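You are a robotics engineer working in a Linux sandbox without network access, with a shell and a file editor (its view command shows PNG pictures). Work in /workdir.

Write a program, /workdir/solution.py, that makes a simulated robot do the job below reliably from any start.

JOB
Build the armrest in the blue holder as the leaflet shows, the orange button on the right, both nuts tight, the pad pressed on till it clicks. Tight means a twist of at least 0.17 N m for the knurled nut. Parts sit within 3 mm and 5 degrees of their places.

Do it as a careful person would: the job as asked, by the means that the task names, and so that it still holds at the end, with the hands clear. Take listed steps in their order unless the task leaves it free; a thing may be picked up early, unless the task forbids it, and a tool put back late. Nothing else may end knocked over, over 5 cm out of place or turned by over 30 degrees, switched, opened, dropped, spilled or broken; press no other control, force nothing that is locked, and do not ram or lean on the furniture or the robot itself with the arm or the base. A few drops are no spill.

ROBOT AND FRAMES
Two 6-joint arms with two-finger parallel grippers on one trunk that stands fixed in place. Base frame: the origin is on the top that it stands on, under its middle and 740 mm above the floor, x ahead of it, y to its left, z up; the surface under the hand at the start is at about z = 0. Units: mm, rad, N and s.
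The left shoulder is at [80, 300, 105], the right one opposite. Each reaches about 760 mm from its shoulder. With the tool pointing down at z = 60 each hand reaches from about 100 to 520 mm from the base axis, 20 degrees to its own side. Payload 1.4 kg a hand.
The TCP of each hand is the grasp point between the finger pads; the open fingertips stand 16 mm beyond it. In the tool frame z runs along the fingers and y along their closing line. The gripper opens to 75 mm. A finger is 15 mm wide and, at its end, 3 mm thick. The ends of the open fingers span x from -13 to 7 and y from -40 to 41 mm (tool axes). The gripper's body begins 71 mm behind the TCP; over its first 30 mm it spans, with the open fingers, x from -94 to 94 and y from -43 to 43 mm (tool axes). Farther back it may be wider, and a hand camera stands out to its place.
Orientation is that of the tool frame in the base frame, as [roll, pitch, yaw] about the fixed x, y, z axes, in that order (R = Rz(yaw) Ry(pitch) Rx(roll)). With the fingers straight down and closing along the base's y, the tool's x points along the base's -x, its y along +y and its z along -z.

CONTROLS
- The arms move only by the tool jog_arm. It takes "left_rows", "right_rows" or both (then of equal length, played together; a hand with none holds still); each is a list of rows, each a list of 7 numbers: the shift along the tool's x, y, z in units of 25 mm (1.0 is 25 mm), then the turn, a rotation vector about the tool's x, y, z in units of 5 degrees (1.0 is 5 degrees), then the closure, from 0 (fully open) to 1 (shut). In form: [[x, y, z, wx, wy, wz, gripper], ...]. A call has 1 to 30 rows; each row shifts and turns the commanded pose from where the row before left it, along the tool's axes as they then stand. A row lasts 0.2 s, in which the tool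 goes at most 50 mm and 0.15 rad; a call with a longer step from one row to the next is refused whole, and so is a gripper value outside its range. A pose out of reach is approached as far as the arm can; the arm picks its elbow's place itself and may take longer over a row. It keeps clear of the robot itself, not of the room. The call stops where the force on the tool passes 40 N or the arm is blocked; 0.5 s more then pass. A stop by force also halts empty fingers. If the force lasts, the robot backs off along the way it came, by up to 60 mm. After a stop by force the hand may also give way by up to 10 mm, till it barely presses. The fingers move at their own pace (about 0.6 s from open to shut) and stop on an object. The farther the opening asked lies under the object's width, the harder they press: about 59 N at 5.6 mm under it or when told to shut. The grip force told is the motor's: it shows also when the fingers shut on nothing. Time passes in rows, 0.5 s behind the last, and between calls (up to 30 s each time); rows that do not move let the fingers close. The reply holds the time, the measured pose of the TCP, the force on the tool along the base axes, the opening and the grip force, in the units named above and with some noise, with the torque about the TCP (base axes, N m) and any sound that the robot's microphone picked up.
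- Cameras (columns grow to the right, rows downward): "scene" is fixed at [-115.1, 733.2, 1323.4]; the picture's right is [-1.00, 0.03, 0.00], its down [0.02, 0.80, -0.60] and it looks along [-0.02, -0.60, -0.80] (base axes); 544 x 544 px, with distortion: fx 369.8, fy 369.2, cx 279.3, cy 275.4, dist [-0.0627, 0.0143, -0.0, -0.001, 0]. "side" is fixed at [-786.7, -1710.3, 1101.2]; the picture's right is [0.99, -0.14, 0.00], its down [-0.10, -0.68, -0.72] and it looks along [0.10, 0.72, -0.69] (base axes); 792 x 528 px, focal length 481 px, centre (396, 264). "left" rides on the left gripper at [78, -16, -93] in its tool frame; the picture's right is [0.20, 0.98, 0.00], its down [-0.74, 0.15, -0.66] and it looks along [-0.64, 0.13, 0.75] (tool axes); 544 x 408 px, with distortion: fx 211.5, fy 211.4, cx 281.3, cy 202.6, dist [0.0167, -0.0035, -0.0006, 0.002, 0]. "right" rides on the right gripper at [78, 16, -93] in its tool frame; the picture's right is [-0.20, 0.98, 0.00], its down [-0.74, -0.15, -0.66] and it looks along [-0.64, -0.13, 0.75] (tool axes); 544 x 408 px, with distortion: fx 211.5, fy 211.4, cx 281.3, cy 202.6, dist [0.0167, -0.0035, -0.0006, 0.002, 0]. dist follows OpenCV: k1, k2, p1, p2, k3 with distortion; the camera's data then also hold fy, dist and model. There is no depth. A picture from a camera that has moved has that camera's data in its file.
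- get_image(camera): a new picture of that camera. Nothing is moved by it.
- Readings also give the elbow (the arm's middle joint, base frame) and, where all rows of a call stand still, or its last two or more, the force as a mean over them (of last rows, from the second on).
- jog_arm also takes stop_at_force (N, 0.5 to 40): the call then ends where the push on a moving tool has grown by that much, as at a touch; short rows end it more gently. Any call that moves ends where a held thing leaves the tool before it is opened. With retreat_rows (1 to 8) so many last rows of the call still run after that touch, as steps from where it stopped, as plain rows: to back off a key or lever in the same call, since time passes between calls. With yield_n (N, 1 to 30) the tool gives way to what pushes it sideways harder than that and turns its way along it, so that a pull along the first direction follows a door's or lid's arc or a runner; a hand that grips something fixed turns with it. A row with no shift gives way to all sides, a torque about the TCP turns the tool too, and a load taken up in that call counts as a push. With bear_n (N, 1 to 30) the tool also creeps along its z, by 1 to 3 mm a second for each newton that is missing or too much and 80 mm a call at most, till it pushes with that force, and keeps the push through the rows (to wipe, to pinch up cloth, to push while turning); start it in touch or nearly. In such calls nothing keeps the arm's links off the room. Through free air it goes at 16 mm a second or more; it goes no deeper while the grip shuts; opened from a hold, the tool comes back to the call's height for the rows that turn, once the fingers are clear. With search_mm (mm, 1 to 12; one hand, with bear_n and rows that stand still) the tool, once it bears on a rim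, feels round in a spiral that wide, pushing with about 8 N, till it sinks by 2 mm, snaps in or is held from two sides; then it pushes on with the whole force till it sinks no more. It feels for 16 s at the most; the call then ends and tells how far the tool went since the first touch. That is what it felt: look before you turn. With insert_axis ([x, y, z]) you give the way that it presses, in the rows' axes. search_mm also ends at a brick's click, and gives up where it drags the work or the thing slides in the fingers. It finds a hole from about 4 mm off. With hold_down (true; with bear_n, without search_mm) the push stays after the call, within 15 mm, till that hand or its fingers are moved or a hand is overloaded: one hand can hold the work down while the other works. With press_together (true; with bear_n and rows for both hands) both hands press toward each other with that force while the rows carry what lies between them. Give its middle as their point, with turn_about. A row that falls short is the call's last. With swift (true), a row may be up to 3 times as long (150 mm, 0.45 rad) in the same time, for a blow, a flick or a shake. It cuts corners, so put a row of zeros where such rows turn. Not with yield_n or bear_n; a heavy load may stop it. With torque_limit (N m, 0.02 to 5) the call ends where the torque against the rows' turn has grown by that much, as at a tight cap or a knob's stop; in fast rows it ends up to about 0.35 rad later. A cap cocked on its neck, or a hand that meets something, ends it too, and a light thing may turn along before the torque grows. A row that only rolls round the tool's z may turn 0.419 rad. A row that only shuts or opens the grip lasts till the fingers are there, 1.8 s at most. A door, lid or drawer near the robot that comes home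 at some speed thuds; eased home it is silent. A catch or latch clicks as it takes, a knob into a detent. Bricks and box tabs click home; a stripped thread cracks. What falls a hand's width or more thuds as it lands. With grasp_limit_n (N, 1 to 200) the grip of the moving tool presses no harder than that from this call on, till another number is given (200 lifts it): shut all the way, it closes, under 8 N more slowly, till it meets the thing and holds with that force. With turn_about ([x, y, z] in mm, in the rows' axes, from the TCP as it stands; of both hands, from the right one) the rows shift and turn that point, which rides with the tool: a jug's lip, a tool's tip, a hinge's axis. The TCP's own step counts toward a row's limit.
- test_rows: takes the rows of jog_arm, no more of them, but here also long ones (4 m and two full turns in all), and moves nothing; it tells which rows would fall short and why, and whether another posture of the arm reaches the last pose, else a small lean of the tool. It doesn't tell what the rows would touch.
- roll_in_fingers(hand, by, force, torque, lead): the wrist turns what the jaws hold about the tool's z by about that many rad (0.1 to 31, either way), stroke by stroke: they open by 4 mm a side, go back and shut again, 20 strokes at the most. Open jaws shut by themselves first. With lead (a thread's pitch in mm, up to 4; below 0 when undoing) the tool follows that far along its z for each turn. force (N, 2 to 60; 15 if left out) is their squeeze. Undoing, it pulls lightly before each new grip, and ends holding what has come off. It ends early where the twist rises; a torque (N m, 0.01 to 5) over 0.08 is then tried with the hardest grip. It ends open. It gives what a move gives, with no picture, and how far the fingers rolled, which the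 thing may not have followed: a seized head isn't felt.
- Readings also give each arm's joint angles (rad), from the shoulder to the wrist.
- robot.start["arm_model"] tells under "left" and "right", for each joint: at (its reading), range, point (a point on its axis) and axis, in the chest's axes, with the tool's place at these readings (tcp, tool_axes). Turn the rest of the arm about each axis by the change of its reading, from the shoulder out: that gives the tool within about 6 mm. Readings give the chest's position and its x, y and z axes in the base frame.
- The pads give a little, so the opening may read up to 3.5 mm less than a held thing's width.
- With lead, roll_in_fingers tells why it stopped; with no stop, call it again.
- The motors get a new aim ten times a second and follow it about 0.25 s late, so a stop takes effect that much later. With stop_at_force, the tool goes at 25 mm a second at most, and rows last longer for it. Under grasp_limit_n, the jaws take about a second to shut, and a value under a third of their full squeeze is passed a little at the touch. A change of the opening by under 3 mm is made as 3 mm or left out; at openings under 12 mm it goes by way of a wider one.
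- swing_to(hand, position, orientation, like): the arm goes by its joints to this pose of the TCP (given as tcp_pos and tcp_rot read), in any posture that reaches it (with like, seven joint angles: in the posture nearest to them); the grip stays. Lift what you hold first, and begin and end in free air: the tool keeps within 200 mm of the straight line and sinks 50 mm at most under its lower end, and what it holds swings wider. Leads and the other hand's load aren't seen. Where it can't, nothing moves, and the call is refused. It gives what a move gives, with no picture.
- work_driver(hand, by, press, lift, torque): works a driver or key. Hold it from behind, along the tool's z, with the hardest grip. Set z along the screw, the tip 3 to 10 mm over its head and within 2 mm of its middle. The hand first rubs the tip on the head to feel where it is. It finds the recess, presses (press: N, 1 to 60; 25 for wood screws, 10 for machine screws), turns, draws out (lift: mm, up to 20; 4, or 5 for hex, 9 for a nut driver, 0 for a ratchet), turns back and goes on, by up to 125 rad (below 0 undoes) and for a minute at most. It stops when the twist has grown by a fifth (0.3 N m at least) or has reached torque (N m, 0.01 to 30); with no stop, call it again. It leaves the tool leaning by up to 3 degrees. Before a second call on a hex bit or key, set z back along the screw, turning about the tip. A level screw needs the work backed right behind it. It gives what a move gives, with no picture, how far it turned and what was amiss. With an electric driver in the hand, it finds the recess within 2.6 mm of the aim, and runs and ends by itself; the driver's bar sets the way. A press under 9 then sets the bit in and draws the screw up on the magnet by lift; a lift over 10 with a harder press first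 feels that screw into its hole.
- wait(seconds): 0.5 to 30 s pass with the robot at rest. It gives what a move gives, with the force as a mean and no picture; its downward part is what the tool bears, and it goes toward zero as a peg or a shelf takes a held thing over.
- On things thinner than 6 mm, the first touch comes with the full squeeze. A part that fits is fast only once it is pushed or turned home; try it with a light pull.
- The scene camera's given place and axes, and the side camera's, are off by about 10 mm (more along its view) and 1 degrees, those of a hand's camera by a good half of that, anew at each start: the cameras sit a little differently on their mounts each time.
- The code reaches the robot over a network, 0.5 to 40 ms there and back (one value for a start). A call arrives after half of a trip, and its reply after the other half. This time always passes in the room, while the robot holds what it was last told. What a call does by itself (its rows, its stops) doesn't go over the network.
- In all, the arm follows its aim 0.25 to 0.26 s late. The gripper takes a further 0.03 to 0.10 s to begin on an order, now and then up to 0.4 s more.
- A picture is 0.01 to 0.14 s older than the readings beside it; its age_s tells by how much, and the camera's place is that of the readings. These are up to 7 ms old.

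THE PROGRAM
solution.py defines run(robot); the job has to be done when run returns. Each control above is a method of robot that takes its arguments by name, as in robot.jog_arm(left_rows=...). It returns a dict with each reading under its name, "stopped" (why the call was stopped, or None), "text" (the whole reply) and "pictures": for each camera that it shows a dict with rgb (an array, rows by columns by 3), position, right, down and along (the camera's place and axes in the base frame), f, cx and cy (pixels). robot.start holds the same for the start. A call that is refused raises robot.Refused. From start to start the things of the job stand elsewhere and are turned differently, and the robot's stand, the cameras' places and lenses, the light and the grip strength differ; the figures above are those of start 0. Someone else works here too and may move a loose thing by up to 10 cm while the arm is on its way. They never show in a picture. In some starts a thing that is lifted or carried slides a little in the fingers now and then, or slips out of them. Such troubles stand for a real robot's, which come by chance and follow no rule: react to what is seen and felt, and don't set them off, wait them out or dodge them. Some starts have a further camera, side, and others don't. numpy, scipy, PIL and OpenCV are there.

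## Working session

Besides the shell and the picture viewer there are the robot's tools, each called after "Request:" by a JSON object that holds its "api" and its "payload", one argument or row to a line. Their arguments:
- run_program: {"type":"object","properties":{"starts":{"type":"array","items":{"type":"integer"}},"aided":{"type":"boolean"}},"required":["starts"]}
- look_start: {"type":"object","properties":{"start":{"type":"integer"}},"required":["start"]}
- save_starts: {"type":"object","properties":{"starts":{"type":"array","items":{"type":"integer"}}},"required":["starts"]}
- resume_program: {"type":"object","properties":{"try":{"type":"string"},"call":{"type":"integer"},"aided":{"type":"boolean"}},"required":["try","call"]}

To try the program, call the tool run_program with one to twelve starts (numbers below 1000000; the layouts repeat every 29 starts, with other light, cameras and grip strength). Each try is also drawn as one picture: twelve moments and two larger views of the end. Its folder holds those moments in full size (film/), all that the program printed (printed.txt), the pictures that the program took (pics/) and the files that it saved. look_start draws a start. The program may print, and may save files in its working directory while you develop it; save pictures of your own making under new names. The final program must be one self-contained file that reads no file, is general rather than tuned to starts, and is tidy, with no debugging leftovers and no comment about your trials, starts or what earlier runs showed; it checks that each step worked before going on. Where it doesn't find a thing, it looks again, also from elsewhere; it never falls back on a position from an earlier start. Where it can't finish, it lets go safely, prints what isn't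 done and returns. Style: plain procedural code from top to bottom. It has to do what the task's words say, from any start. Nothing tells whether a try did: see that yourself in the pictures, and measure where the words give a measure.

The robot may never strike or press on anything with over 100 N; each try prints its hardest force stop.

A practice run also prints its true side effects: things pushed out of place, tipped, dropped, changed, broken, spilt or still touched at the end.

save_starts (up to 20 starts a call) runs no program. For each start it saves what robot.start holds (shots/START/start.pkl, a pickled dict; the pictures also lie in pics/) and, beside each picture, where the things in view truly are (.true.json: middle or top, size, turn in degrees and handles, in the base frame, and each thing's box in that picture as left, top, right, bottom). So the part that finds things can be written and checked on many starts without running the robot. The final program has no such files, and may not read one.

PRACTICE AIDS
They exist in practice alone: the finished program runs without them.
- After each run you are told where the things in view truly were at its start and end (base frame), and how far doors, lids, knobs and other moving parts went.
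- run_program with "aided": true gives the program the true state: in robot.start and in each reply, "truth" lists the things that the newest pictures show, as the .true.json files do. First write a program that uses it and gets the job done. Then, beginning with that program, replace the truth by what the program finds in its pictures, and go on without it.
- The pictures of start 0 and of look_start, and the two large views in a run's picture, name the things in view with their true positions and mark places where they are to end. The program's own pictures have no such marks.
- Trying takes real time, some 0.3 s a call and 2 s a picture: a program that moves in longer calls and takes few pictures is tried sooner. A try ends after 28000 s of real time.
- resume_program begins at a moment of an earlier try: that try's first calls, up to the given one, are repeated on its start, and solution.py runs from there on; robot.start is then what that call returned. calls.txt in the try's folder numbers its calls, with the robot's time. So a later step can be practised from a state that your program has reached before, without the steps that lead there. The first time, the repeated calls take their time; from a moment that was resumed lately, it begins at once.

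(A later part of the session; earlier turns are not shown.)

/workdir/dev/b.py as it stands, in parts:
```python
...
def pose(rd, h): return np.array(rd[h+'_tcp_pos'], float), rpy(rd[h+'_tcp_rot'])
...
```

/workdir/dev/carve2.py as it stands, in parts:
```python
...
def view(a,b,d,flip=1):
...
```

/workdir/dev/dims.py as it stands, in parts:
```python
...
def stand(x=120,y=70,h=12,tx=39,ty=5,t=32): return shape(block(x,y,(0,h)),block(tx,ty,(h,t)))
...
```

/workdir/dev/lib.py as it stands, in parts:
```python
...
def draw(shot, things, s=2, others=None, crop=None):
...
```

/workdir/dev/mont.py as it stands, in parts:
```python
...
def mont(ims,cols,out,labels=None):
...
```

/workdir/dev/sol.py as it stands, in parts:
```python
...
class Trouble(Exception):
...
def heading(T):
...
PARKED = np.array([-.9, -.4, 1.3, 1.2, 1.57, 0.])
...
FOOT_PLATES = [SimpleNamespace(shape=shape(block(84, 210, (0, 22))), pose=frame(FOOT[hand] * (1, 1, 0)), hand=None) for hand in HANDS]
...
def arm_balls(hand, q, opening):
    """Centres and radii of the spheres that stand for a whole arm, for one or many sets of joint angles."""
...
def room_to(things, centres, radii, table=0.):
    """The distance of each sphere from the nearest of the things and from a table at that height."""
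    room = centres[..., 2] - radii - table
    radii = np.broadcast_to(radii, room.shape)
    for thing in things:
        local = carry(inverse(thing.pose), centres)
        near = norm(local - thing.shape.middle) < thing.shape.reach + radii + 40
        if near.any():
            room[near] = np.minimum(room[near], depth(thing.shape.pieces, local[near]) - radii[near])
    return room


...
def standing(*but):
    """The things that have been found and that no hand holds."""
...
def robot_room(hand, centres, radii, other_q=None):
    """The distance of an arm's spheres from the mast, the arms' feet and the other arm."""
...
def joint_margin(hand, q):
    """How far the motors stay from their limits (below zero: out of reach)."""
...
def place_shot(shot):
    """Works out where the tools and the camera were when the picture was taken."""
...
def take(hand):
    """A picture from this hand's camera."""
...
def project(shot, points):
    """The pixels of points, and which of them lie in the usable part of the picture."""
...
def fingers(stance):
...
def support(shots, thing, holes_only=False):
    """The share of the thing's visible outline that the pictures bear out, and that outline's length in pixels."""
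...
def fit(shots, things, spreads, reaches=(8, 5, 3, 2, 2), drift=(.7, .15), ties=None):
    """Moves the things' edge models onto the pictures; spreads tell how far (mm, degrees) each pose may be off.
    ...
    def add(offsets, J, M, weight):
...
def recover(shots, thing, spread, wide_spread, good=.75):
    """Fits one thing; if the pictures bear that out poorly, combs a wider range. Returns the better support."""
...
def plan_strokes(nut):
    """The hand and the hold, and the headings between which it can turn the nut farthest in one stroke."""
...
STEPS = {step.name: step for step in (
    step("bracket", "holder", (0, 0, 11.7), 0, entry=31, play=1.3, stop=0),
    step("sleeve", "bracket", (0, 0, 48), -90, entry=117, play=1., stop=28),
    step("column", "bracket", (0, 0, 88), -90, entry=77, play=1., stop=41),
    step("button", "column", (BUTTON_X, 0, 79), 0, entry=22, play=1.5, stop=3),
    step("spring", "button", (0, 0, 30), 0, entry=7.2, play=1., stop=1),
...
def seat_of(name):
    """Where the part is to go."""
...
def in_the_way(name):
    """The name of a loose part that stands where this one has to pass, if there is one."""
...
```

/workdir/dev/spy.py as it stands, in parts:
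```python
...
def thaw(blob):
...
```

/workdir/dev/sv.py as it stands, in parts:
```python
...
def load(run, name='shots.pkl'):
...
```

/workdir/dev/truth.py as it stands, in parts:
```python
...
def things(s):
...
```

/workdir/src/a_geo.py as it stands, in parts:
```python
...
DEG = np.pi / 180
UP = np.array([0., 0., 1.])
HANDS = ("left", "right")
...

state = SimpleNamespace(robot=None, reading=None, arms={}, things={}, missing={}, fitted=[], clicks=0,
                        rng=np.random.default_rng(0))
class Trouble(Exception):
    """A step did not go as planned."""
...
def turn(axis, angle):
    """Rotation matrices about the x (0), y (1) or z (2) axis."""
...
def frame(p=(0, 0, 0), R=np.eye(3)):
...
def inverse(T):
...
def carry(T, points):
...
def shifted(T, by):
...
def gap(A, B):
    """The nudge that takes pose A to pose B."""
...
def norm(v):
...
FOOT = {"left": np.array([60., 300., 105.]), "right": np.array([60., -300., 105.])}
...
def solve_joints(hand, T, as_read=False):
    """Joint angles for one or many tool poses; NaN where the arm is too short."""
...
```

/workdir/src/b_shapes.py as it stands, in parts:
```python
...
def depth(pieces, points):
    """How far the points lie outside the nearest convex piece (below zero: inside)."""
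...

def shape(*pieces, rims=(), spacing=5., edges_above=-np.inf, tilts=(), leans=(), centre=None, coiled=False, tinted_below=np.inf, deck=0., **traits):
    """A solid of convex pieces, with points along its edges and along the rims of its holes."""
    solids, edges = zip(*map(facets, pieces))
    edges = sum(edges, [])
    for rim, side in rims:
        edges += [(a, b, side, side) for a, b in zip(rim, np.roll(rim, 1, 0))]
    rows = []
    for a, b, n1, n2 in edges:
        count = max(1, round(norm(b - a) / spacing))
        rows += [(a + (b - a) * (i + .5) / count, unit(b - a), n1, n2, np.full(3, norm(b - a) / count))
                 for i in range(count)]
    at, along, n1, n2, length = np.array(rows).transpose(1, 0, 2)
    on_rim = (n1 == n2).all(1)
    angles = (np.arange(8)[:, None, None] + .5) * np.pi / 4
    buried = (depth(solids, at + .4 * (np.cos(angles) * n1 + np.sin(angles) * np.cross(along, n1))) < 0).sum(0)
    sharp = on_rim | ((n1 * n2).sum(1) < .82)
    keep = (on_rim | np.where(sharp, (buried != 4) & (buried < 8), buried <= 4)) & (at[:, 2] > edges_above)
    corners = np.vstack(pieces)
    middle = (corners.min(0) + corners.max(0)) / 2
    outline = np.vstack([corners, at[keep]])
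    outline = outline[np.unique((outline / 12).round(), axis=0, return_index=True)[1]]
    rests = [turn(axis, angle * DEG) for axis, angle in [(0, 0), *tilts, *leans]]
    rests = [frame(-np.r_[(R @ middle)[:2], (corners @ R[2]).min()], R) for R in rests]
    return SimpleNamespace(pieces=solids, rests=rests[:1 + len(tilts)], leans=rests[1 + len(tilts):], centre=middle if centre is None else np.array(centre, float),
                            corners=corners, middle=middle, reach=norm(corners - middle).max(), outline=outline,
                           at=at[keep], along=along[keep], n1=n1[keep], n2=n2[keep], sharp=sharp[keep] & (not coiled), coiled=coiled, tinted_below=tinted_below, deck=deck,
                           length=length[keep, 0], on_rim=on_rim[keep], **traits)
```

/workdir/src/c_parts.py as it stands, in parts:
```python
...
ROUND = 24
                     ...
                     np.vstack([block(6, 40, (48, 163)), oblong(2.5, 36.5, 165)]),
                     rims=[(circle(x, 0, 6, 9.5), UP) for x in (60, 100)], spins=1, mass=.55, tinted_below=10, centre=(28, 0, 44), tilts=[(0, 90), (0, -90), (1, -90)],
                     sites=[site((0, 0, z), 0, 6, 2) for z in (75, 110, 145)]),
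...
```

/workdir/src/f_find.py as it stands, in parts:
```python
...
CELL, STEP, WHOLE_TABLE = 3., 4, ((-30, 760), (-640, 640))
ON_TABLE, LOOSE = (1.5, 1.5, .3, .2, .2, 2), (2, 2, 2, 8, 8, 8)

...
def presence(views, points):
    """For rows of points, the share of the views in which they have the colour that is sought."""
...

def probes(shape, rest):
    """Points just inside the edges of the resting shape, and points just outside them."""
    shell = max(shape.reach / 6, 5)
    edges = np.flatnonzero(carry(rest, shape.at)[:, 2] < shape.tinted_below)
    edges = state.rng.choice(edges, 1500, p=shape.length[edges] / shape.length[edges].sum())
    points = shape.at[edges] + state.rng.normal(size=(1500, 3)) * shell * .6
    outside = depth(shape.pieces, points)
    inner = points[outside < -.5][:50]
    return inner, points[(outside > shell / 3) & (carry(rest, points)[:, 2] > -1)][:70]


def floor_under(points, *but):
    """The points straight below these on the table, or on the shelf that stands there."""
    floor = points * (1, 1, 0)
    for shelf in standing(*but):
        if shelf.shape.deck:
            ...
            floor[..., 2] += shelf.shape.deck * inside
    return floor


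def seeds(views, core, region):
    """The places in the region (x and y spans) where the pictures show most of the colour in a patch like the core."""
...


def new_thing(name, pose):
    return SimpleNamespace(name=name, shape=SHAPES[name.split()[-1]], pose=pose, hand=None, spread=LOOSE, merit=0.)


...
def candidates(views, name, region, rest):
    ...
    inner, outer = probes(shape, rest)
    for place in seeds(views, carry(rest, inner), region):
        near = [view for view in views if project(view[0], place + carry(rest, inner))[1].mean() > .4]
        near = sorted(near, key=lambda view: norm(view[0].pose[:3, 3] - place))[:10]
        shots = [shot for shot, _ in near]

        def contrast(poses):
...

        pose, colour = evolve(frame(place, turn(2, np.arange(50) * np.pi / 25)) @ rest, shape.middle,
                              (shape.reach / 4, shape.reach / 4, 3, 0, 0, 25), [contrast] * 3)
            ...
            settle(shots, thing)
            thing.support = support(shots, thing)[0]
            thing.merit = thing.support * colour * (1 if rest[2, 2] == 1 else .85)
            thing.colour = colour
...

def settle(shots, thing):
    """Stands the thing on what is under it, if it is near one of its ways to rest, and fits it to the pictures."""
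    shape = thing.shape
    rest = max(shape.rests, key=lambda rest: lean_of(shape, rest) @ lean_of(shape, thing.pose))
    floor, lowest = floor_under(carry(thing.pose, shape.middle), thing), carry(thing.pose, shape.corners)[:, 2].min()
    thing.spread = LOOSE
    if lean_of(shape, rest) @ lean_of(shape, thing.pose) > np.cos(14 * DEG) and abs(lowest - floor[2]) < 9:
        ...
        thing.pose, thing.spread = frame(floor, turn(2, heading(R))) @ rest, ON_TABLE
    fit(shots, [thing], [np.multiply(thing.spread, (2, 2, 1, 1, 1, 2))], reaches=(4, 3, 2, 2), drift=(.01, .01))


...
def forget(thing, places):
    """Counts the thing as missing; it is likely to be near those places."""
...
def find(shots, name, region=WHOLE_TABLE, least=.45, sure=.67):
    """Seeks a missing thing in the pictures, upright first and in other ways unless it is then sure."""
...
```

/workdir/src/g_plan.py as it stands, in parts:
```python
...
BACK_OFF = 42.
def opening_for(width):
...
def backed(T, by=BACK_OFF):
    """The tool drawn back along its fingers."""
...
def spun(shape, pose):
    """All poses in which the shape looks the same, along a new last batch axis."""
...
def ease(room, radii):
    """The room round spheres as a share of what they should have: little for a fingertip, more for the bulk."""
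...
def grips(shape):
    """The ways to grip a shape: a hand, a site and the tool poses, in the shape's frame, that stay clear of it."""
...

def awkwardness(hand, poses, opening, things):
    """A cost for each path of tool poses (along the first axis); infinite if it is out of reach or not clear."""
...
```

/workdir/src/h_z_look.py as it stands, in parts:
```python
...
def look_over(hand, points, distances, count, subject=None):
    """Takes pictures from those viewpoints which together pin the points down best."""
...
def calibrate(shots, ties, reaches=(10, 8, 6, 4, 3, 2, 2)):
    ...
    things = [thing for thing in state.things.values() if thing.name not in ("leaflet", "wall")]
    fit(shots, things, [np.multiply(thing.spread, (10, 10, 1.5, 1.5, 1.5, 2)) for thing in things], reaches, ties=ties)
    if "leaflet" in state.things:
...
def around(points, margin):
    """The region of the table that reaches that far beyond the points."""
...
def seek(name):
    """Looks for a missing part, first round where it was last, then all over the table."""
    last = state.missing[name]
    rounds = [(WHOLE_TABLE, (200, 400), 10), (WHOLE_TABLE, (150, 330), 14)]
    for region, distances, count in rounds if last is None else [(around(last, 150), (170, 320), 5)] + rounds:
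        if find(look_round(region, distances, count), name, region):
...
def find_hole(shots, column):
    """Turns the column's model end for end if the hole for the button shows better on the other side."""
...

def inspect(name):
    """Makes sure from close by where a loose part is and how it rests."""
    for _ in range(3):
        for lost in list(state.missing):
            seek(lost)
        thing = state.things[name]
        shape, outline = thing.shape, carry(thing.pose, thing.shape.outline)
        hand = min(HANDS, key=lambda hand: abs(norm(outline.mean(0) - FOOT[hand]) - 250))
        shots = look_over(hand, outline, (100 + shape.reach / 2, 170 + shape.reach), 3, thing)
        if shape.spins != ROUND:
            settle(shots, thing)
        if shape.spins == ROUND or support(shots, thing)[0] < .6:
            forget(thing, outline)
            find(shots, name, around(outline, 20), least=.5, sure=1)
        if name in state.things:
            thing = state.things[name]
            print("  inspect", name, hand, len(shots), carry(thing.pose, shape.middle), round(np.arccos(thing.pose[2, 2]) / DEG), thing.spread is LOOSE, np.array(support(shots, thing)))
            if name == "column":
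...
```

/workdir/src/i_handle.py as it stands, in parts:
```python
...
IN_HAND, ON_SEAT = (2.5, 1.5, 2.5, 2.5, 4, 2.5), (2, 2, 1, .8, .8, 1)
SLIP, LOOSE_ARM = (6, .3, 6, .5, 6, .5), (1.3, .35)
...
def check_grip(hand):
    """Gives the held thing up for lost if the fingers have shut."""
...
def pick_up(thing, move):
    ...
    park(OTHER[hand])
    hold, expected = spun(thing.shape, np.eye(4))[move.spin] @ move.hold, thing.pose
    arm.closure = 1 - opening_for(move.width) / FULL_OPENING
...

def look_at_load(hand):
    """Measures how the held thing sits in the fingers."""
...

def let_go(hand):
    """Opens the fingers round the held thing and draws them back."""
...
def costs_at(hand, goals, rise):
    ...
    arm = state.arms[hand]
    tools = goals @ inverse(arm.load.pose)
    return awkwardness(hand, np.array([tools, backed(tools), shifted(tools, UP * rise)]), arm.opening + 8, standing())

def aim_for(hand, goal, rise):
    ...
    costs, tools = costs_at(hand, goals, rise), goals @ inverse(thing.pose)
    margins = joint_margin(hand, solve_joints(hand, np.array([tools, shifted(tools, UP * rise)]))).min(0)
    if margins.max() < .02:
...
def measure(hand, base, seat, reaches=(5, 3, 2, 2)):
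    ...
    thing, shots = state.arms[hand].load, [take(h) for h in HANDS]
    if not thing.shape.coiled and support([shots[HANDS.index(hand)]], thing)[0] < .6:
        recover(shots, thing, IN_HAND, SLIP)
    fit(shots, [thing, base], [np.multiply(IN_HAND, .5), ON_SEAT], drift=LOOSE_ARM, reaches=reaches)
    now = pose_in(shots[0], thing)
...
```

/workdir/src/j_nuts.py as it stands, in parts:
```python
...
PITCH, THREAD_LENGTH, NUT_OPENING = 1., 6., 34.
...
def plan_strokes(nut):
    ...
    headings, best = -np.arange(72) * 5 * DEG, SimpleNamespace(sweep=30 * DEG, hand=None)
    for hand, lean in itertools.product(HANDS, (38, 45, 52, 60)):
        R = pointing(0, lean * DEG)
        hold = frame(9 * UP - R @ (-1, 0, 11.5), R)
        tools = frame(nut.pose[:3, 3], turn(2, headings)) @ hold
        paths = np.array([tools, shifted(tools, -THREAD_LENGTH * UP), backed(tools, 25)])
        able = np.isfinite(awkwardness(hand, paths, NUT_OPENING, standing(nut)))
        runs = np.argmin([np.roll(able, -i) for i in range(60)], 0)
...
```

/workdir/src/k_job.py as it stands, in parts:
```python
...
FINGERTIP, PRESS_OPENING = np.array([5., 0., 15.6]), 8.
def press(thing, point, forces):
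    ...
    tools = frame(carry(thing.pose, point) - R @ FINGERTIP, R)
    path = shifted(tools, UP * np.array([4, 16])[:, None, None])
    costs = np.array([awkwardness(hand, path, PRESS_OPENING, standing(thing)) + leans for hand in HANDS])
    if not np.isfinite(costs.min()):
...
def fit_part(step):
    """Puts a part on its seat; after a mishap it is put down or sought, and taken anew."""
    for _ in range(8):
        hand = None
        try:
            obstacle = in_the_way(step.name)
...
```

View /workdir/view/a.png

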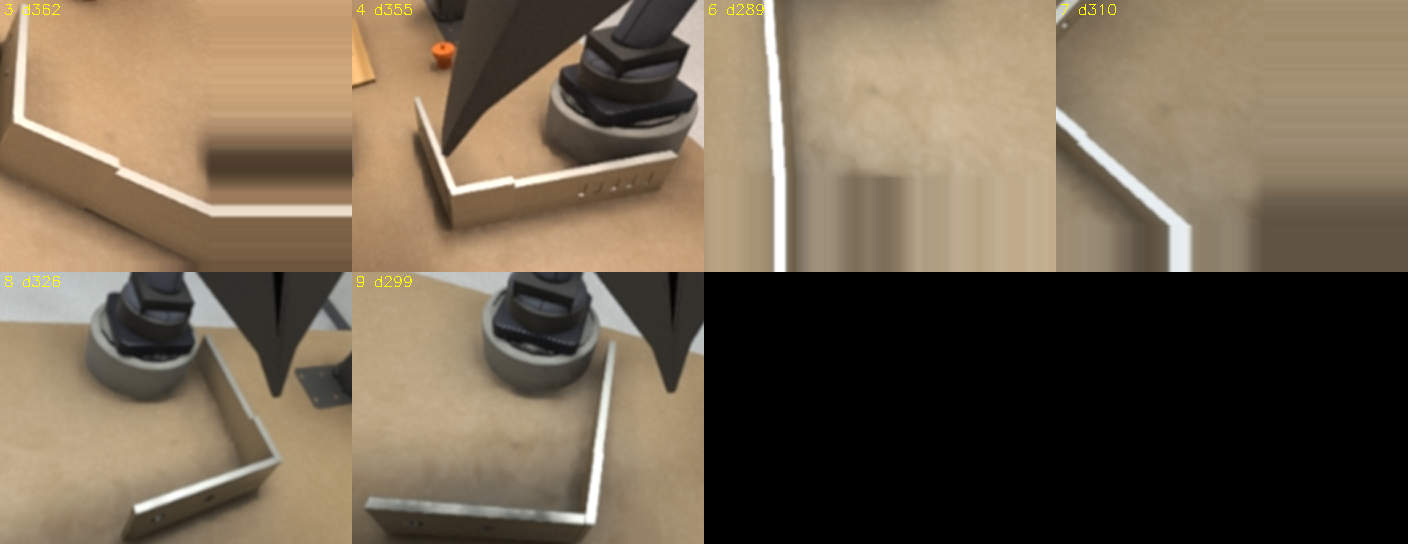

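```bash
cd /workdir; cat > dev/ed.py <<'E'
import os; os.chdir('/workdir')
def sub(f,a,b,n=1):
    f='src/'+f if '/' not in f else f
    s=open(f).read(); assert s.count(a)>=1,(f,a); open(f,'w').write(s.replace(a,b) if n==0 else s.replace(a,b,n))
def swap(f,start,end,new):
    f='src/'+f if '/' not in f else f
    s=open(f).read(); a=s.index(start); b=s.index(end,a+1) if end else len(s); open(f,'w').write(s[:a]+new+s[b:])
E
cd dev; python - <<'E'
from ed import *
sub('b_shapes.py','tinted_below=np.inf','shiny=False'); sub('b_shapes.py','tinted_below=tinted_below','shiny=shiny'); sub('c_parts.py','tinted_below=10','shiny=True')
swap('f_find.py','def probes(','def floor_under','''def probes(shape, rest):
    """Points just inside the edges of the resting shape, and points just outside them."""
    shell = max(shape.reach / 6, 5)
    edges = state.rng.choice(len(shape.at), 6000, p=shape.length / shape.length.sum())
    points = shape.at[edges] + state.rng.normal(size=(6000, 3)) * shell * .6
    outside, heights = depth(shape.pieces, points), carry(rest, points)[:, 2]
    inner, outer = outside < -.5, (outside > shell / 3) & (heights > -1)
    if shape.shiny:  # its upright faces mirror the table
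        inner &= depth(shape.pieces, points + 4 * rest[2, :3]) > 0
        outer &= abs(heights - np.median(heights[inner])) < shell
    return points[inner][:50], points[outer][:70]


''')
swap('f_find.py','def seeds(','def new_thing','''def seeds(views, inner, outer, region):
    """The places and headings in the region (x and y spans) at which the inner points, and not the outer, show the colour."""
    height, radius = np.percentile(inner[:, 2], 40), int(norm(np.vstack([inner, outer])[:, :2]).max() / CELL) + 2
    grid = floor_under(np.stack(np.meshgrid(*[np.arange(*span, CELL) for span in region], 0, indexing="ij"), -1)[:, :, 0])
    free = (room_to(standing() + FOOT_PLATES, grid + UP * max(height, 5), 0.) > 3) & (norm(grid[..., :2]) > 62)
    found = presence(views, grid + UP * height).astype(np.float32)
    turns, scores = turn(2, np.linspace(0, 2 * np.pi, 2 * radius, endpoint=False)), []
    for R in turns:
        pattern = np.zeros((2 * radius + 1,) * 2, np.float32)
        for points, weight in ((inner, 1), (outer, -.8)):
            np.add.at(pattern, tuple(((points @ R[:2].T / CELL).round().astype(int) + radius).T), weight / len(points))
        scores.append(cv2.filter2D(found, -1, cv2.GaussianBlur(pattern, (0, 0), .8), borderType=cv2.BORDER_CONSTANT))
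    best = np.max(scores, 0) * free
    peaks = np.argwhere((best == cv2.dilate(best, np.ones((radius + 3,) * 2, np.uint8))) & (best > best.max() * .4))
    peaks = tuple(peaks[np.argsort(-best[tuple(peaks.T)])[:6]].T)
    return frame(grid[peaks], turns[np.array([score[peaks] for score in scores]).argmax(0)])


''')
sub('f_find.py','''    for place in seeds(views, carry(rest, inner), region):
        near = [view for view in views if project(view[0], place + carry(rest, inner))[1].mean() > .4]
        near = sorted(near, key=lambda view: norm(view[0].pose[:3, 3] - place))[:10]''','''    for seed in seeds(views, carry(rest, inner), carry(rest, outer), region):
        near = [view for view in views if project(view[0], carry(seed @ rest, inner))[1].mean() > .4]
        near = sorted(near, key=lambda view: norm((view[0].pose - seed)[:3, 3]))[:10]''')
sub('f_find.py','frame(place, turn(2, np.arange(50) * np.pi / 25)) @ rest','seed @ frame(R=turn(2, np.arange(50) * np.pi / 25)) @ rest')
sub('f_find.py','''            thing.support = support(shots, thing)[0]
''','')
sub('f_find.py','''    fit(shots, [thing], [np.multiply(thing.spread, (2, 2, 1, 1, 1, 2))], reaches=(4, 3, 2, 2), drift=(.01, .01))
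''','''    drifts = [(stance, stance.drift) for shot in shots for stance in shot.stances.values()]
    fit(shots, [thing], [np.multiply(thing.spread, (2, 2, 1, 1, 1, 2))], reaches=(4, 3, 2, 2), drift=(.5, .1))
    thing.support = support(shots, thing)[0]
    for stance, drift in drifts:
        stance.drift = drift
    for shot in shots:
        place_shot(shot)
''')
sub('f_find.py','and fits it to the pictures."""','fits it and notes its support."""')
swap('h_z_look.py','def inspect(',None,'''def inspect(name):
    """Makes sure from close by where a loose part is and how it rests."""
    thing = state.things[name]
    shape, outline = thing.shape, carry(thing.pose, thing.shape.outline)
    hand = min(HANDS, key=lambda hand: abs(norm(outline.mean(0) - FOOT[hand]) - 250))
    shots = look_over(hand, outline, (100 + shape.reach / 2, 170 + shape.reach), 3, thing)
    settle(shots, thing)
    if shape.spins == ROUND or thing.support < .62:
        forget(thing, outline)
        if not find(shots, name, around(outline, 20), least=.42, sure=1):
            raise Trouble(f"the {name} is not where it was")
    thing = state.things[name]
    print("  inspect", name, hand, len(shots), carry(thing.pose, shape.middle), round(np.arccos(thing.pose[2, 2]) / DEG), thing.spread is LOOSE, round(thing.support, 2))
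    if name == "column":
        find_hole(shots, thing)
    return thing
''')
sub('h_z_look.py','rounds = [(WHOLE_TABLE, (200, 400), 10), (WHOLE_TABLE, (150, 330), 14)]','rounds = [(WHOLE_TABLE, (200, 400), 10), (WHOLE_TABLE, (150, 330), 13)]')
sub('h_z_look.py','[(around(last, 150), (170, 320), 5)] + rounds','[(around(last, 150), (170, 320), count) for count in (5, 8)] + rounds')
sub('k_job.py','''    for _ in range(8):
        hand = None
''','''    for _ in range(12):
        hand = None
        for name in list(state.missing):
            seek(name)
''')
# planner
swap('g_plan.py','def awkwardness(',None,'''def along_path(tools, path):
    """The tool poses drawn back and raised by each pair of distances on the path, along a new first axis."""
    return np.array([shifted(backed(tools, back), UP * rise) for back, rise in path])


def awkwardness(hand, tools, path, opening, things):
    """A cost for the path at each tool pose; infinite if it is out of reach or not clear."""
    flat = tools.reshape(-1, 4, 4)
    cost, able = np.full(len(flat), np.inf), np.flatnonzero(joint_margin(hand, solve_joints(hand, flat)) > 0)
    for batch in np.array_split(able, len(able) // 300 + 1):
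        q = solve_joints(hand, along_path(flat[batch], path))
        margin = joint_margin(hand, q).min(0)
        batch, q, margin = batch[margin > .06], q[:, margin > .06], margin[margin > .06]
        centres, radii = arm_balls(hand, q, opening)
        room = ease(room_to(things, centres, radii), radii).min(0)
        clear = room > .45
        room = np.minimum(room[clear], robot_room(hand, centres[:, clear], radii, PARKED).min(0) / 20)
        cost[batch[clear]] = np.where(room > .45, 1 / room.clip(.1, 1.5) + .15 / margin[clear].clip(None, .35), np.inf)
    return cost.reshape(tools.shape[:-2])


def hold_costs(thing, choices, poses, rise):
    """The cost of each hold for the thing at these poses and their likes, if it comes from or goes up by rise."""
    path = ((0, 0), (BACK_OFF / 2, 0), (BACK_OFF, 0), (0, rise / 2), (0, rise))
    return np.concatenate([awkwardness(grip.hand, spun(thing.shape, poses)[..., None, :, :] @ grip.holds, path,
                                       opening_for(grip.width), standing(thing)) for grip in choices], -1)


def free_spots(thing, count):
    """Random resting poses for the thing on free parts of the table."""
    rests = np.array(thing.shape.rests)
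    like_now = (rests[:, 2, :3] @ thing.pose[2, :3]).argmax()
    kinds = state.rng.choice([0, 0, like_now], 12 * count)
    places = state.rng.uniform((150, -450, 0), (500, 450, 0), (12 * count, 3))
    poses = frame(places, turn(2, state.rng.uniform(0, 2 * np.pi, 12 * count))) @ rests[kinds]
    outlines = carry(poses, thing.shape.outline)
    room = np.minimum(room_to(standing(thing) + FOOT_PLATES, outlines, 0., -np.inf),
                      room_to([state.things["holder"]], outlines, 14., -np.inf))
    return poses[room.min(-1) > 25][:count]


def plan_move(thing, goal, rise, aside=False):
    """The first move of the easiest way to the goal, which may lead over places where the thing is gripped anew."""
    choices = grips(thing.shape)
    holds = [(grip, hold) for grip in choices for hold in grip.holds]
    dislike = np.concatenate([grip.dislike for grip in choices])
    taking = hold_costs(thing, choices, thing.pose, 40)
    poses, costs = [thing.pose, goal], [taking.min(0), hold_costs(thing, choices, goal, rise).min(0)]
    if not np.isfinite(np.min(costs, 1)).all():
        raise Trouble(f"no hand can take the {thing.name} to its seat")
    for count, enough in ((0, 8), (60, 12), (100, 20), (200, 30), (300, np.inf)):
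        spots = list(free_spots(thing, count // (8 if thing.shape.spins == ROUND else 1))) + state.stopovers.get((thing.name, count), [])
        for first in range(0, len(spots), 20):
            costs += list(hold_costs(thing, choices, np.array(spots[first:first + 20]), 40).min(1))
        poses, table = poses + spots, np.array(costs)
        moves = np.array([(row + table + dislike).min(1) for row in table])
        moves[1, 0] += np.inf if aside else 0
        lengths, onward = dijkstra(moves, indices=1, return_predecessors=True)
        if lengths[0] < enough:
            break
    else:
        raise Trouble(f"no grip on the {thing.name} leads to its seat")
    best = (table[0] + table[onward[0]] + dislike).argmin()
    state.stopovers = {(thing.name, 60): [poses[onward[onward[0]]]] if onward[onward[0]] > 1 else []}
    grip, hold = holds[best]
    return SimpleNamespace(hand=grip.hand, width=grip.width, hold=spun(thing.shape, np.eye(4))[taking[:, best].argmin()] @ hold,
                           goal=poses[onward[0]] if onward[0] > 1 else None, cost=lengths[0])
''')
sub('g_plan.py','''        spots = list(free_spots(thing, count // (8 if thing.shape.spins == ROUND else 1))) + state.stopovers.get((thing.name, count), [])
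''','''        spots = list(free_spots(thing, count // (8 if thing.shape.spins == ROUND else 1)))
        spots += state.stopovers.pop(thing.name, []) if count else []
''')
sub('g_plan.py','state.stopovers = {(thing.name, 60): [poses[onward[onward[0]]]] if onward[onward[0]] > 1 else []}','state.stopovers[thing.name] = [poses[onward[onward[0]]]] if onward[onward[0]] > 1 else []')
sub('a_geo.py','fitted=[], clicks=0,','fitted=[], stopovers={}, clicks=0,')
sub('i_handle.py','hold, expected = spun(thing.shape, np.eye(4))[move.spin] @ move.hold, thing.pose','hold, expected = move.hold, thing.pose')
sub('i_handle.py','''    tools = goals @ inverse(arm.load.pose)
    return awkwardness(hand, np.array([tools, backed(tools), shifted(tools, UP * rise)]), arm.opening + 8, standing())''',
'''    return awkwardness(hand, goals @ inverse(arm.load.pose), ((0, 0), (BACK_OFF, 0), (0, rise)), arm.opening + 8, standing())''')
sub('i_handle.py','solve_joints(hand, np.array([tools, shifted(tools, UP * rise)]))).min(0)','solve_joints(hand, along_path(tools, ((0, 0), (0, rise))))).min(0)')
swap('i_handle.py','def look_at_load(','def let_go','''def look_at_load(hand, shot=None):
    """Measures with the hand's own camera how the held thing sits in the fingers."""
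    check_grip(hand)
    thing, shots = state.arms[hand].load, [shot or take(hand)]
    before = thing.pose
    if thing.shape.coiled:
        fit(shots, [thing], [IN_HAND])
    else:
        thing.support = recover(shots, thing, IN_HAND, SLIP)
    print("  in hand", np.array(support(shots, thing)), gap(before, thing.pose) / (1, 1, 1, DEG, DEG, DEG), state.robot.n)


''')
sub('i_handle.py','''    if not thing.shape.coiled and support([shots[HANDS.index(hand)]], thing)[0] < .6:
        recover(shots, thing, IN_HAND, SLIP)
''','''    if support([shots[HANDS.index(hand)]], thing)[0] < max(thing.support - .12, .55):
        look_at_load(hand, shots[HANDS.index(hand)])
''')
sub('j_nuts.py','''        tools = frame(nut.pose[:3, 3], turn(2, headings)) @ hold
        paths = np.array([tools, shifted(tools, -THREAD_LENGTH * UP), backed(tools, 25)])
        able = np.isfinite(awkwardness(hand, paths, NUT_OPENING, standing(nut)))''','''        tools = frame(nut.pose[:3, 3] + UP * (lowest - nut.pose[2, 3]), turn(2, headings)) @ hold
        path = ((0, 0), (0, THREAD_LENGTH), (25, THREAD_LENGTH))
        able = np.isfinite(awkwardness(hand, tools, path, NUT_OPENING, standing(nut)))''')
sub('j_nuts.py','''    for hand, lean in itertools''','''    lowest = carry(state.things["cover"].pose, (0, 0, 27))[2]
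    for hand, lean in itertools''')
sub('k_job.py','''    path = shifted(tools, UP * np.array([4, 16])[:, None, None])
    costs = np.array([awkwardness(hand, path, PRESS_OPENING,''','''    costs = np.array([awkwardness(hand, tools, ((0, 4), (0, 16)), PRESS_OPENING,''')
E
cd ..; python dev/build.py; cd dev; cat > t4.py <<'E'
from sv import *
for f in ('find_114_bra.pkl', 'find_157_bra.pkl', 'find_237_bra.pkl'):
    shots=load('030_start120',f); find(shots,'bracket', WHOLE_TABLE)
import resource
for run,f in (('030_start116','find_*_spr.pkl'),('030_start116','find_*_fir.pkl')):
  for g in sorted(glob.glob(f'../runs/{run}/{f}'))[:7]:
    shots=load(run,g.split('/')[-1]); n='spring' if 'spr' in f else 'first nut'; print(len(shots),end=''); find(shots,n,around(state.missing[n],20) if state.missing[n] is not None else WHOLE_TABLE, sure=1)
E
export OPENBLAS_NUM_THREADS=1; python t4.py & Q=1 python t.py 028_start13 028_start24 028_start4; wait
```

```text
  bracket    9  | [95 10 23] y-88 t91 c0.67 s0.69 m0.39 | [95 10 25] y92 t91 c0.67 s0.36 m0.21 | [274 570  83] y2 t0 c0.21 s0.29 m0.06
  bracket    32  | [95 11 24] y-89 t91 c0.59 s0.62 m0.31 | [95  9 25] y92 t90 c0.59 s0.31 m0.15 | [119 -11  25] y-177 t90 c0.44 s0.40 m0.15
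  bracket    43  | [96 10 23] y-88 t91 c0.63 s0.59 m0.31 | [96  6 25] y91 t91 c0.63 s0.40 m0.22 | [117 -10  25] y-179 t90 c0.54 s0.37 m0.17
3  spring     44  | [460 -58   6] y72 t0 c0.68 s0.54 m0.37 | [460 -58   5] y6 t90 c0.67 s0.43 m0.24
10  spring     46  | [461 -59   6] y-25 t0 c0.63 s0.45 m0.28 | [461 -60   5] y-145 t90 c0.63 s0.34 m0.18
20  spring     48  | [462 -59   6] y179 t0 c0.61 s0.57 m0.35 | [464 -59   5] y-14 t90 c0.61 s0.54 m0.28
3  spring     48  | [461 -60   6] y95 t0 c0.67 s0.48 m0.32 | [461 -61   5] y-24 t90 c0.66 s0.31 m0.17
10  spring     50  | [460 -59   6] y-14 t0 c0.62 s0.44 m0.27 | [460 -58   5] y166 t90 c0.59 s0.39 m0.20
20  spring     52  | [461 -59   6] y165 t0 c0.61 s0.56 m0.34 | [462 -58   5] y-71 t90 c0.57 s0.51 m0.25
3  spring     53  | [461 -61   6] y-7 t0 c0.64 s0.44 m0.28 | [461 -60   5] y130 t90 c0.63 s0.37 m0.20
3  first nut  53  | [ 158 -374    6] y-110 t0 c0.60 s0.55 m0.33 | [ 157 -375    6] y137 t32L c0.59 s0.48 m0.24 | [ 158 -374   11] y-51 t90 c0.50 s0.29 m0.12
5  first nut  55  | [ 159 -373    6] y-61 t0 c0.60 s0.71 m0.43 | [ 160 -374    8] y-127 t32L c0.57 s0.59 m0.29 | [ 159 -374   11] y50 t90 c0.54 s0.46 m0.21
3  first nut  55  | [ 158 -373    6] y-64 t0 c0.64 s0.41 m0.26 | [ 155 -378    5] y139 t34L c0.54 s0.41 m0.19 | [ 158 -373   11] y154 t90 c0.52 s0.29 m0.13
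5  first nut  57  | [ 159 -373    6] y130 t0 c0.67 s0.84 m0.57 | [ 159 -373    8] y-91 t29L c0.57 s0.64 m0.31 | [ 160 -374   11] y61 t90 c0.50 s0.46 m0.19
3  first nut  58  | [ 159 -373    6] y142 t0 c0.45 s0.79 m0.36 | [ 157 -376    6] y155 t31L c0.41 s0.47 m0.16 | [ 162 -372   11] y106 t90 c0.42 s0.24 m0.09
3  first nut  59  | [285 176   6] y-149 t0 c0.60 s0.68 m0.41 | [284 174  11] y-39 t36L c0.57 s0.41 m0.20 | [286 176  11] y119 t90 c0.54 s0.29 m0.13
028_start13 64s scale 0.9970  lea 0.61 d5; hol 0.80; pad 0.95; col 0.87 t86; cov 0.85; but 0.78; sle 0.83; boa 0.81; sta 0.74; bra 0.82; fir 0.64; sec 0.63; spr 0.70;
028_start24 46s scale 0.9985  lea 0.49 d4; hol 0.74; pad 0.93; col 0.81; cov 0.82; but 0.67 t79; sle 0.85; boa 0.75 d3; sta 0.82; bra 0.78; fir 0.83; sec 0.80; spr 0.62;
028_start4 51s scale 0.9980  lea 0.55 d4; hol 0.75; pad 0.95; col 0.80; cov 0.84; but 0.77; sle 0.82; boa 0.72; sta 0.73; bra 0.80; fir 0.81; sec 0.79 LOOSE t36; spr 0.52;
567 MB
```

```bash
cd /workdir/dev; cat > t4.py <<'E'
from sv import *
ims=[];lab=[]
for f,n,ks in (('find_*_spr.pkl','spring',(0,3,6)),('find_*_fir.pkl','first nut',(0,2,5))):
  for k in ks:
    g=sorted(glob.glob(f'../runs/030_start116/{f}'))[k]
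    shots=load('030_start116',g.split('/')[-1]); find(shots,n,around(state.missing[n],20),least=.1,sure=1); t=state.things[n]
    for s in shots:
        p=carry(t.pose,t.shape.middle); ims.append(draw(s,[t],s=3.5,crop=(p,50,50))); lab.append(f'd{norm(s.pose[:3,3]-p):.0f} {support([s],t)[0]:.2f}')
mont(ims,9,'../view/a.png',lab)
E
python t4.py >/dev/null
```

```text
(no output)
```

View /workdir/view/a.png

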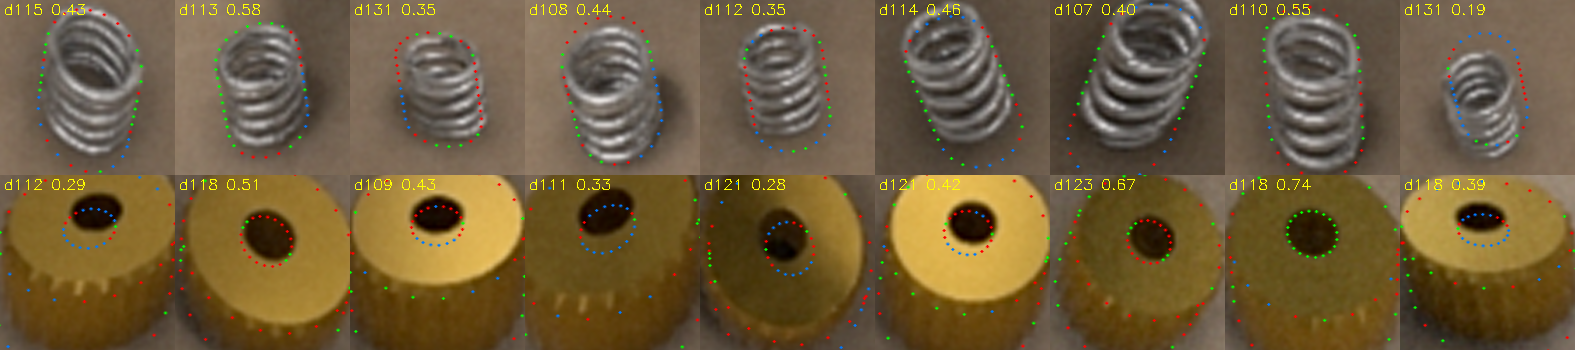

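```bash
cd /workdir/dev; python - <<'E'
from ed import *
sub('f_find.py','ON_TABLE, LOOSE = (1.5, 1.5, .3, .2, .2, 2)','ON_TABLE, LOOSE = (1.5, 1.5, 1, .3, .3, 2)')
sub('f_find.py','''def settle(shots, thing):
    """Stands the thing on what is under it, if it is near one of its ways to rest, fits it and notes its support."""''','''def stand(thing):
    """Stands the thing on what is under it, if it is near one of its ways to rest."""''')
sub('f_find.py','''    drifts = [(stance''','''

def settle(shots, thing):
    """Fits a resting thing to the pictures and notes how well they support it."""
    stand(thing)
    drifts = [(stance''')
sub('f_find.py','np.multiply(thing.spread, (2, 2, 1, 1, 1, 2))','np.multiply(thing.spread, (2, 2, 1.5, 1, 1, 2))')
sub('h_z_look.py','''    fit(shots, things, [np.multiply(thing.spread, (10, 10, 1.5, 1.5, 1.5, 2)) for thing in things], reaches, ties=ties)''',
'''    for thing in things:
        stand(thing)
    fit(shots, things, [np.multiply(thing.spread, (10, 10, .45, 1, 1, 2)) for thing in things], reaches, ties=ties)''')
E
cd ..; python dev/build.py; cd dev; cat > feas.py <<'E'
from sv import *
import resource
def load_state(run):
    for f in ('ck_survey.pkl','found.pkl'):
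        p=f'../runs/{run}/{f}'
        if os.path.exists(p):
            b=open(p,'rb').read()
            thaw(b if f[0]=='c' else pickle.loads(b)[0]); break
    state.missing={}; state.fitted=[]; state.stopovers={}
    for a in state.arms.values(): a.q=PARKED
if __name__=='__main__':
  for run in sys.argv[1:]:
    load_state(run); out=[]; T0=time.process_time()
    for name,step in STEPS.items():
        txt=name[:3]+':'
        if name not in state.things: out.append(txt+'-'); continue
        for k in range(6):
            ob=in_the_way(name); n=ob or name; st=STEPS[n]
            try: m=plan_move(state.things[n],shifted(seat_of(n),UP*st.stop),st.entry+12-st.stop,bool(ob))
            except Trouble as e: txt+='NONE('+str(e)[:7]+')'; break
            txt+=(f'[{ob}]' if ob else '')+f"{m.hand[0]}{m.cost:.0f}"
            if m.goal is None: txt+=f"w{m.width:.0f}l{np.degrees(np.arccos(-m.hold[2,2])):.0f}"; break
            state.things[n].pose=m.goal; txt+='>'
        state.things[name].pose=seat_of(name); state.fitted.append(name)
        if 'nut' in name:
            try: p=plan_strokes(state.things[name]); txt+=f'/{p.hand[0]}{p.sweep/DEG:.0f}'
            except Trouble: txt+='/NONE'
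        out.append(txt)
    print(int(run.split('start')[1])%29,state.things['holder'].pose[:2,3].round(),' '.join(out),f'{time.process_time()-T0:.0f}s',resource.getrusage(resource.RUSAGE_SELF).ru_maxrss//1024,flush=True)
E
export OPENBLAS_NUM_THREADS=1; python feas.py 030_start116 030_start120 030_start129 028_start17 028_start24 & python feas.py 028_start26 029_start59 029_start60 029_start64 029_start66 029_start69; wait
```

```text
0 [277.  -3.] bra:r11>r7>l3w6l36 sle:l5w54l42 col:l7>r3w40l48 but:l4w28l48 spr:l3w11l42 cov:r4w47l36 fir:r8>r5w22l36/r100 sec:l4w22l42/l100 pad:r5w58l36 5s 136
4 [287. -52.] bra:r4w6l36 sle:l5w54l48 col:r8>l4w40l48 but:l4w28l48 spr:l4w11l36 cov:r4w47l42 fir:r8>r5w22l36/r95 sec:r5w22l42/l110 pad:r6w58l42 4s 279
13 [274. 101.] bra:l6>r3w6l66 sle:l7>l4w54l42 col:l12>l9>r4w40l48 but:r3w28l42 spr:l3w11l36 cov:r3w47l42 fir:r9>l5w22l36/r115 sec:NONE(no hand)/l80 pad:r3w58l42 10s 279Traceback (most recent call last):
  File "/workdir/dev/feas.py", line 29, in <module>
    print(int(run.split('start')[1])%29,state.things['holder'].pose[:2,3].round(),' '.join(out),f'{time.process_time()-T0:.0f}s',resource.getrusage(resource.RUSAGE_SELF).ru_maxrss//1024,flush=True)
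                                        ~~~~~~~~~~~~^^^^^^^^^^
KeyError: 'holder'
Traceback (most recent call last):
  File "/workdir/dev/feas.py", line 29, in <module>
    print(int(run.split('start')[1])%29,state.things['holder'].pose[:2,3].round(),' '.join(out),f'{time.process_time()-T0:.0f}s',resource.getrusage(resource.RUSAGE_SELF).ru_maxrss//1024,flush=True)
                                        ~~~~~~~~~~~~^^^^^^^^^^
KeyError: 'holder'
```

```bash
cd /workdir/dev; sed -i "s/('ck_survey.pkl','found.pkl')/('found.pkl','ck_survey.pkl')/" feas.py; export OPENBLAS_NUM_THREADS=1; python feas.py 028_start13 028_start4 028_start17 028_start24 & python feas.py 028_start26 029_start59 029_start60 029_start64 029_start66 029_start69; wait; python - <<'E'
from feas import *
load_state('030_start129')
for n in ('first nut','second nut','board'): t=state.things[n]; print(n,carry(t.pose,t.shape.middle),t.pose[2,:3],carry(inverse(state.things['board'].pose),t.pose[:3,3]))
E
```

```text
26 [269. 100.] bra:l4w6l42 sle:l4w54l42 col:l9>r3w40l48 but:r3w28l42 spr:l3w11l36 cov:r3w47l42 fir:l4w22l36/r115 sec:l4w22l42/l80 pad:r3w58l42 3s 135
1 [271.   3.] bra:l8>r3w6l66 sle:r4w54l48 col:l3w40l48 but:NONE(no hand) spr:l3w11l36 cov:r4w47l42 fir:r9>r5w22l36/r100 sec:l4w22l36/l105 pad:r4w58l42 5s 246
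13 [274. 100.] bra:l6>r3w6l66 sle:l7>l4w54l42 col:l15>l10>r4w40l48 but:r3w28l42 spr:l3w11l36 cov:r3w47l42 fir:NONE(no hand)/r115 sec:l9>l5w22l36/l80 pad:r3w58l42 10s 148
2 [ 278. -103.] bra:l7>r3w6l54 sle:l5w24l48 col:l11>l7>l4w40l48 but:r5w28l48 spr:l4w11l84 cov:l4w47l42 fir:r5w22l36/r80 sec:r6w22l30/l110 pad:r7>l4w58l42 5s 246
4 [287. -50.] bra:r4w6l36 sle:l5w54l48 col:r10>r6w56l48 but:l4w28l48 spr:l4w11l42 cov:r4w47l42 fir:r8>r5w22l36/r95 sec:r3w22l42/l105 pad:r6w58l42 4s 238
17 [276.  -1.] bra:NONE(no hand) sle:l5w24l48 col:l4w40l48 but:r3w28l48 spr:r3w11l36 cov:r7>r3w47l42 fir:r5w22l30/r100 sec:r5w22l36/l100 pad:r4w58l42 3s 238
6 [277. 200.] bra:l4w6l42 sle:l5w54l36 col:NONE(no hand) but:r3w28l48 spr:l3w11l42 cov:NONE(no grip) fir:l5w22l36/r110 sec:l3w22l54/l65 pad:NONE(no grip) 14s 264
8 [274.  -3.] bra:l10>r6>l3w6l54 sle:l4w54l42 col:NONE(no hand) but:r3w28l48 spr:l4w11l42 cov:r4w47l36 fir:r5w22l36/r100 sec:r3w22l54/l100 pad:r4w58l42 3s 264
24 [ 258. -165.] bra:r4w6l36 sle:r7>r4w54l42 col:r11>r7>l4w40l48 but:r6w28l78 spr:r6w11l42 cov:NONE(no grip) fir:r5w22l30/r85 sec:r6w22l30/l90 pad:NONE(no hand) 13s 272
11 [266.   0.] bra:l8>r3w6l66 sle:r4w54l48 col:l11>l7>l4w40l48 but:r3w28l42 spr:r4w11l42 cov:r4w47l42 fir:NONE(no grip)/r105 sec:NONE(no hand)/l100 pad:r4w58l42 16s 306
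first nut [ 103.77 -115.12    5.9 ] [-0.  0.  1.] [ 88.4  -29.64   0.2 ]
second nut [191.95 -56.65   4.72] [-0. -0.  1.] [ 1.13 30.2  -0.3 ]
board [164.42 -44.29   3.81] [ 0.   -0.01  1.  ] [-0.  0. -0.]
```

```bash
cd /workdir/dev; cat > diag.py <<'E'
from feas import *
def why(thing,pose,rise):
    path=((0,0),(21,0),(42,0),(0,rise/2),(0,rise)); out=[]
    for g in grips(thing.shape):
        tools=(spun(thing.shape,pose)[:,None]@g.holds).reshape(-1,4,4)
        if not len(tools): continue
        q=solve_joints(g.hand,along_path(tools,path)); m=joint_margin(g.hand,q).min(0); ok=m>-.0
        if not ok.any(): out.append(f'{g.hand[0]}w{g.width:.0f}:m{m.max():.2f}'); continue
        c,r=arm_balls(g.hand,q[:,ok],opening_for(g.width))
        parts={t.name:ease(room_to([t],c,r,-np.inf),r).min(0) for t in standing(thing)}; parts['table']=ease(room_to([],c,r),r).min(0); parts['robot']=robot_room(g.hand,c,r,PARKED).min(0)/20
        P=np.array(list(parts.values())); sc=np.minimum(P.min(0)/.45,m[ok]/.06); i=sc.argmax(); t=tools[ok][i]
        out.append(f'{g.hand[0]}w{g.width:.0f}:n{(sc>1).sum()} m{m[ok][i]:.2f} {list(parts)[P[:,i].argmin()]}{P[:,i].min():.2f} l{np.arccos(-t[2,2])/DEG:.0f}')
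    return ' | '.join(out)
for a in sys.argv[1:]:
    run,n=a.split(':'); load_state(run); name=[k for k in STEPS if k.startswith(n)][0]
    for k in STEPS:
        if k==name: break
        state.things[k].pose=seat_of(k); state.fitted.append(k)
    t=state.things[name]; st=STEPS[name]
    print(a,carry(t.pose,t.shape.middle).round(),f'y{heading(t.pose)/DEG:.0f} t{np.arccos(t.pose[2,2])/DEG:.0f}\n  take',why(t,t.pose,40),'\n  set ',why(t,shifted(seat_of(name),UP*st.stop),st.entry+12-st.stop))
E
python diag.py 029_start59:but 028_start17:bra 029_start64:col 029_start64:cov 029_start64:pad 029_start66:col 028_start24:cov 028_start24:pad 029_start69:fir 029_start69:sec
```

```text
029_start59:but [279. -84.  18.] y-76 t0
  take lw28:n0 m0.35 column-0.23 l54 | rw28:n0 m0.10 column-0.22 l54 
  set  lw28:n14 m0.88 column1.06 l54 | rw28:n21 m0.27 column1.57 l48
028_start17:bra [ 45. 113.  82.] y-97 t0
  take lw6:m-0.01 | lw6:m-0.14 | lw6:m-0.19 | rw6:m-0.09 | rw6:m-0.37 | rw6:m-1.00 
  set  lw6:n0 m0.23 sleeve-0.43 l72 | lw6:n5 m0.51 column5.54 l54 | lw6:n11 m0.60 column6.78 l48 | rw6:n1 m0.24 board0.58 l72 | rw6:n5 m0.53 cover6.02 l54 | rw6:n13 m0.62 cover6.05 l48
029_start64:col [176. 484.  68.] y65 t0
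  take lw40:n7 m0.32 robot2.45 l18 | lw26:m-0.92 | lw56:n3 m0.19 table2.88 l42 | lw26:m-0.88 | lw56:n0 m0.04 table2.59 l54 | rw40:m-1.00 | rw26:m-1.00 | rw56:m-1.00 | rw26:m-1.00 | rw56:m-1.00 
  set  lw40:m-0.41 | lw26:m-0.72 | lw56:m-0.12 | lw26:m-0.64 | lw56:m-0.34 | rw40:m-1.00 | rw26:m-0.64 | rw56:m-0.12 | rw26:m-0.82 | rw56:m-0.23
029_start64:cov [332. -47.  13.] y-83 t0
  take lw47:n5 m0.35 table2.12 l12 | rw47:n11 m0.39 table2.32 l6 
  set  lw47:m-0.31 | rw47:n2 m0.35 column1.20 l54
029_start64:pad [436. -67.  15.] y87 t0
  take lw58:n0 m0.56 first nut-0.85 l36 | rw58:n8 m0.41 table2.85 l18 
  set  lw58:m-0.42 | rw58:n3 m0.31 cover2.22 l54
029_start66:col [448. 359.  67.] y-84 t0
  take lw40:m-0.01 | lw26:m-0.95 | lw56:m-0.18 | lw26:m-0.77 | lw56:m-0.72 | rw40:m-1.00 | rw26:m-1.00 | rw56:m-1.00 | rw26:m-1.00 | rw56:m-1.00 
  set  lw40:n3 m0.47 table8.11 l54 | lw26:m-0.88 | lw56:n1 m0.07 robot0.96 l42 | lw26:m-0.88 | lw56:n0 m0.09 robot-0.15 l54 | rw40:n3 m0.47 table8.03 l54 | rw26:m-0.84 | rw56:n1 m0.13 robot1.00 l42 | rw26:m-0.84 | rw56:n0 m0.14 robot-0.11 l54
028_start24:cov [340.  69.  12.] y169 t0
  take lw47:n9 m0.35 table2.17 l6 | rw47:n9 m0.19 column1.47 l24 
  set  lw47:n3 m0.40 column1.80 l48 | rw47:m-0.33
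028_start24:pad [ 529. -233.   15.] y128 t1
  take lw58:n0 m0.05 table-2.13 l60 | rw58:n0 m0.44 first nut0.22 l24 
  set  lw58:n4 m0.62 cover2.22 l54 | rw58:m-0.43
029_start69:fir [ 220. -254.   10.] y-88 t39
  take lw22:n0 m0.13 table-0.25 l25 | rw22:n2 m0.39 board0.79 l9 
  set  lw22:n37 m0.44 cover3.01 l42 | rw22:n58 m0.52 cover2.92 l48
029_start69:sec [ 223. -306.    6.] y167 t0
  take lw22:n0 m0.08 board-2.47 l42 | rw22:n0 m0.20 board-0.78 l24 
  set  lw22:n58 m0.45 cover2.92 l48 | rw22:n38 m0.46 cover3.01 l42
```

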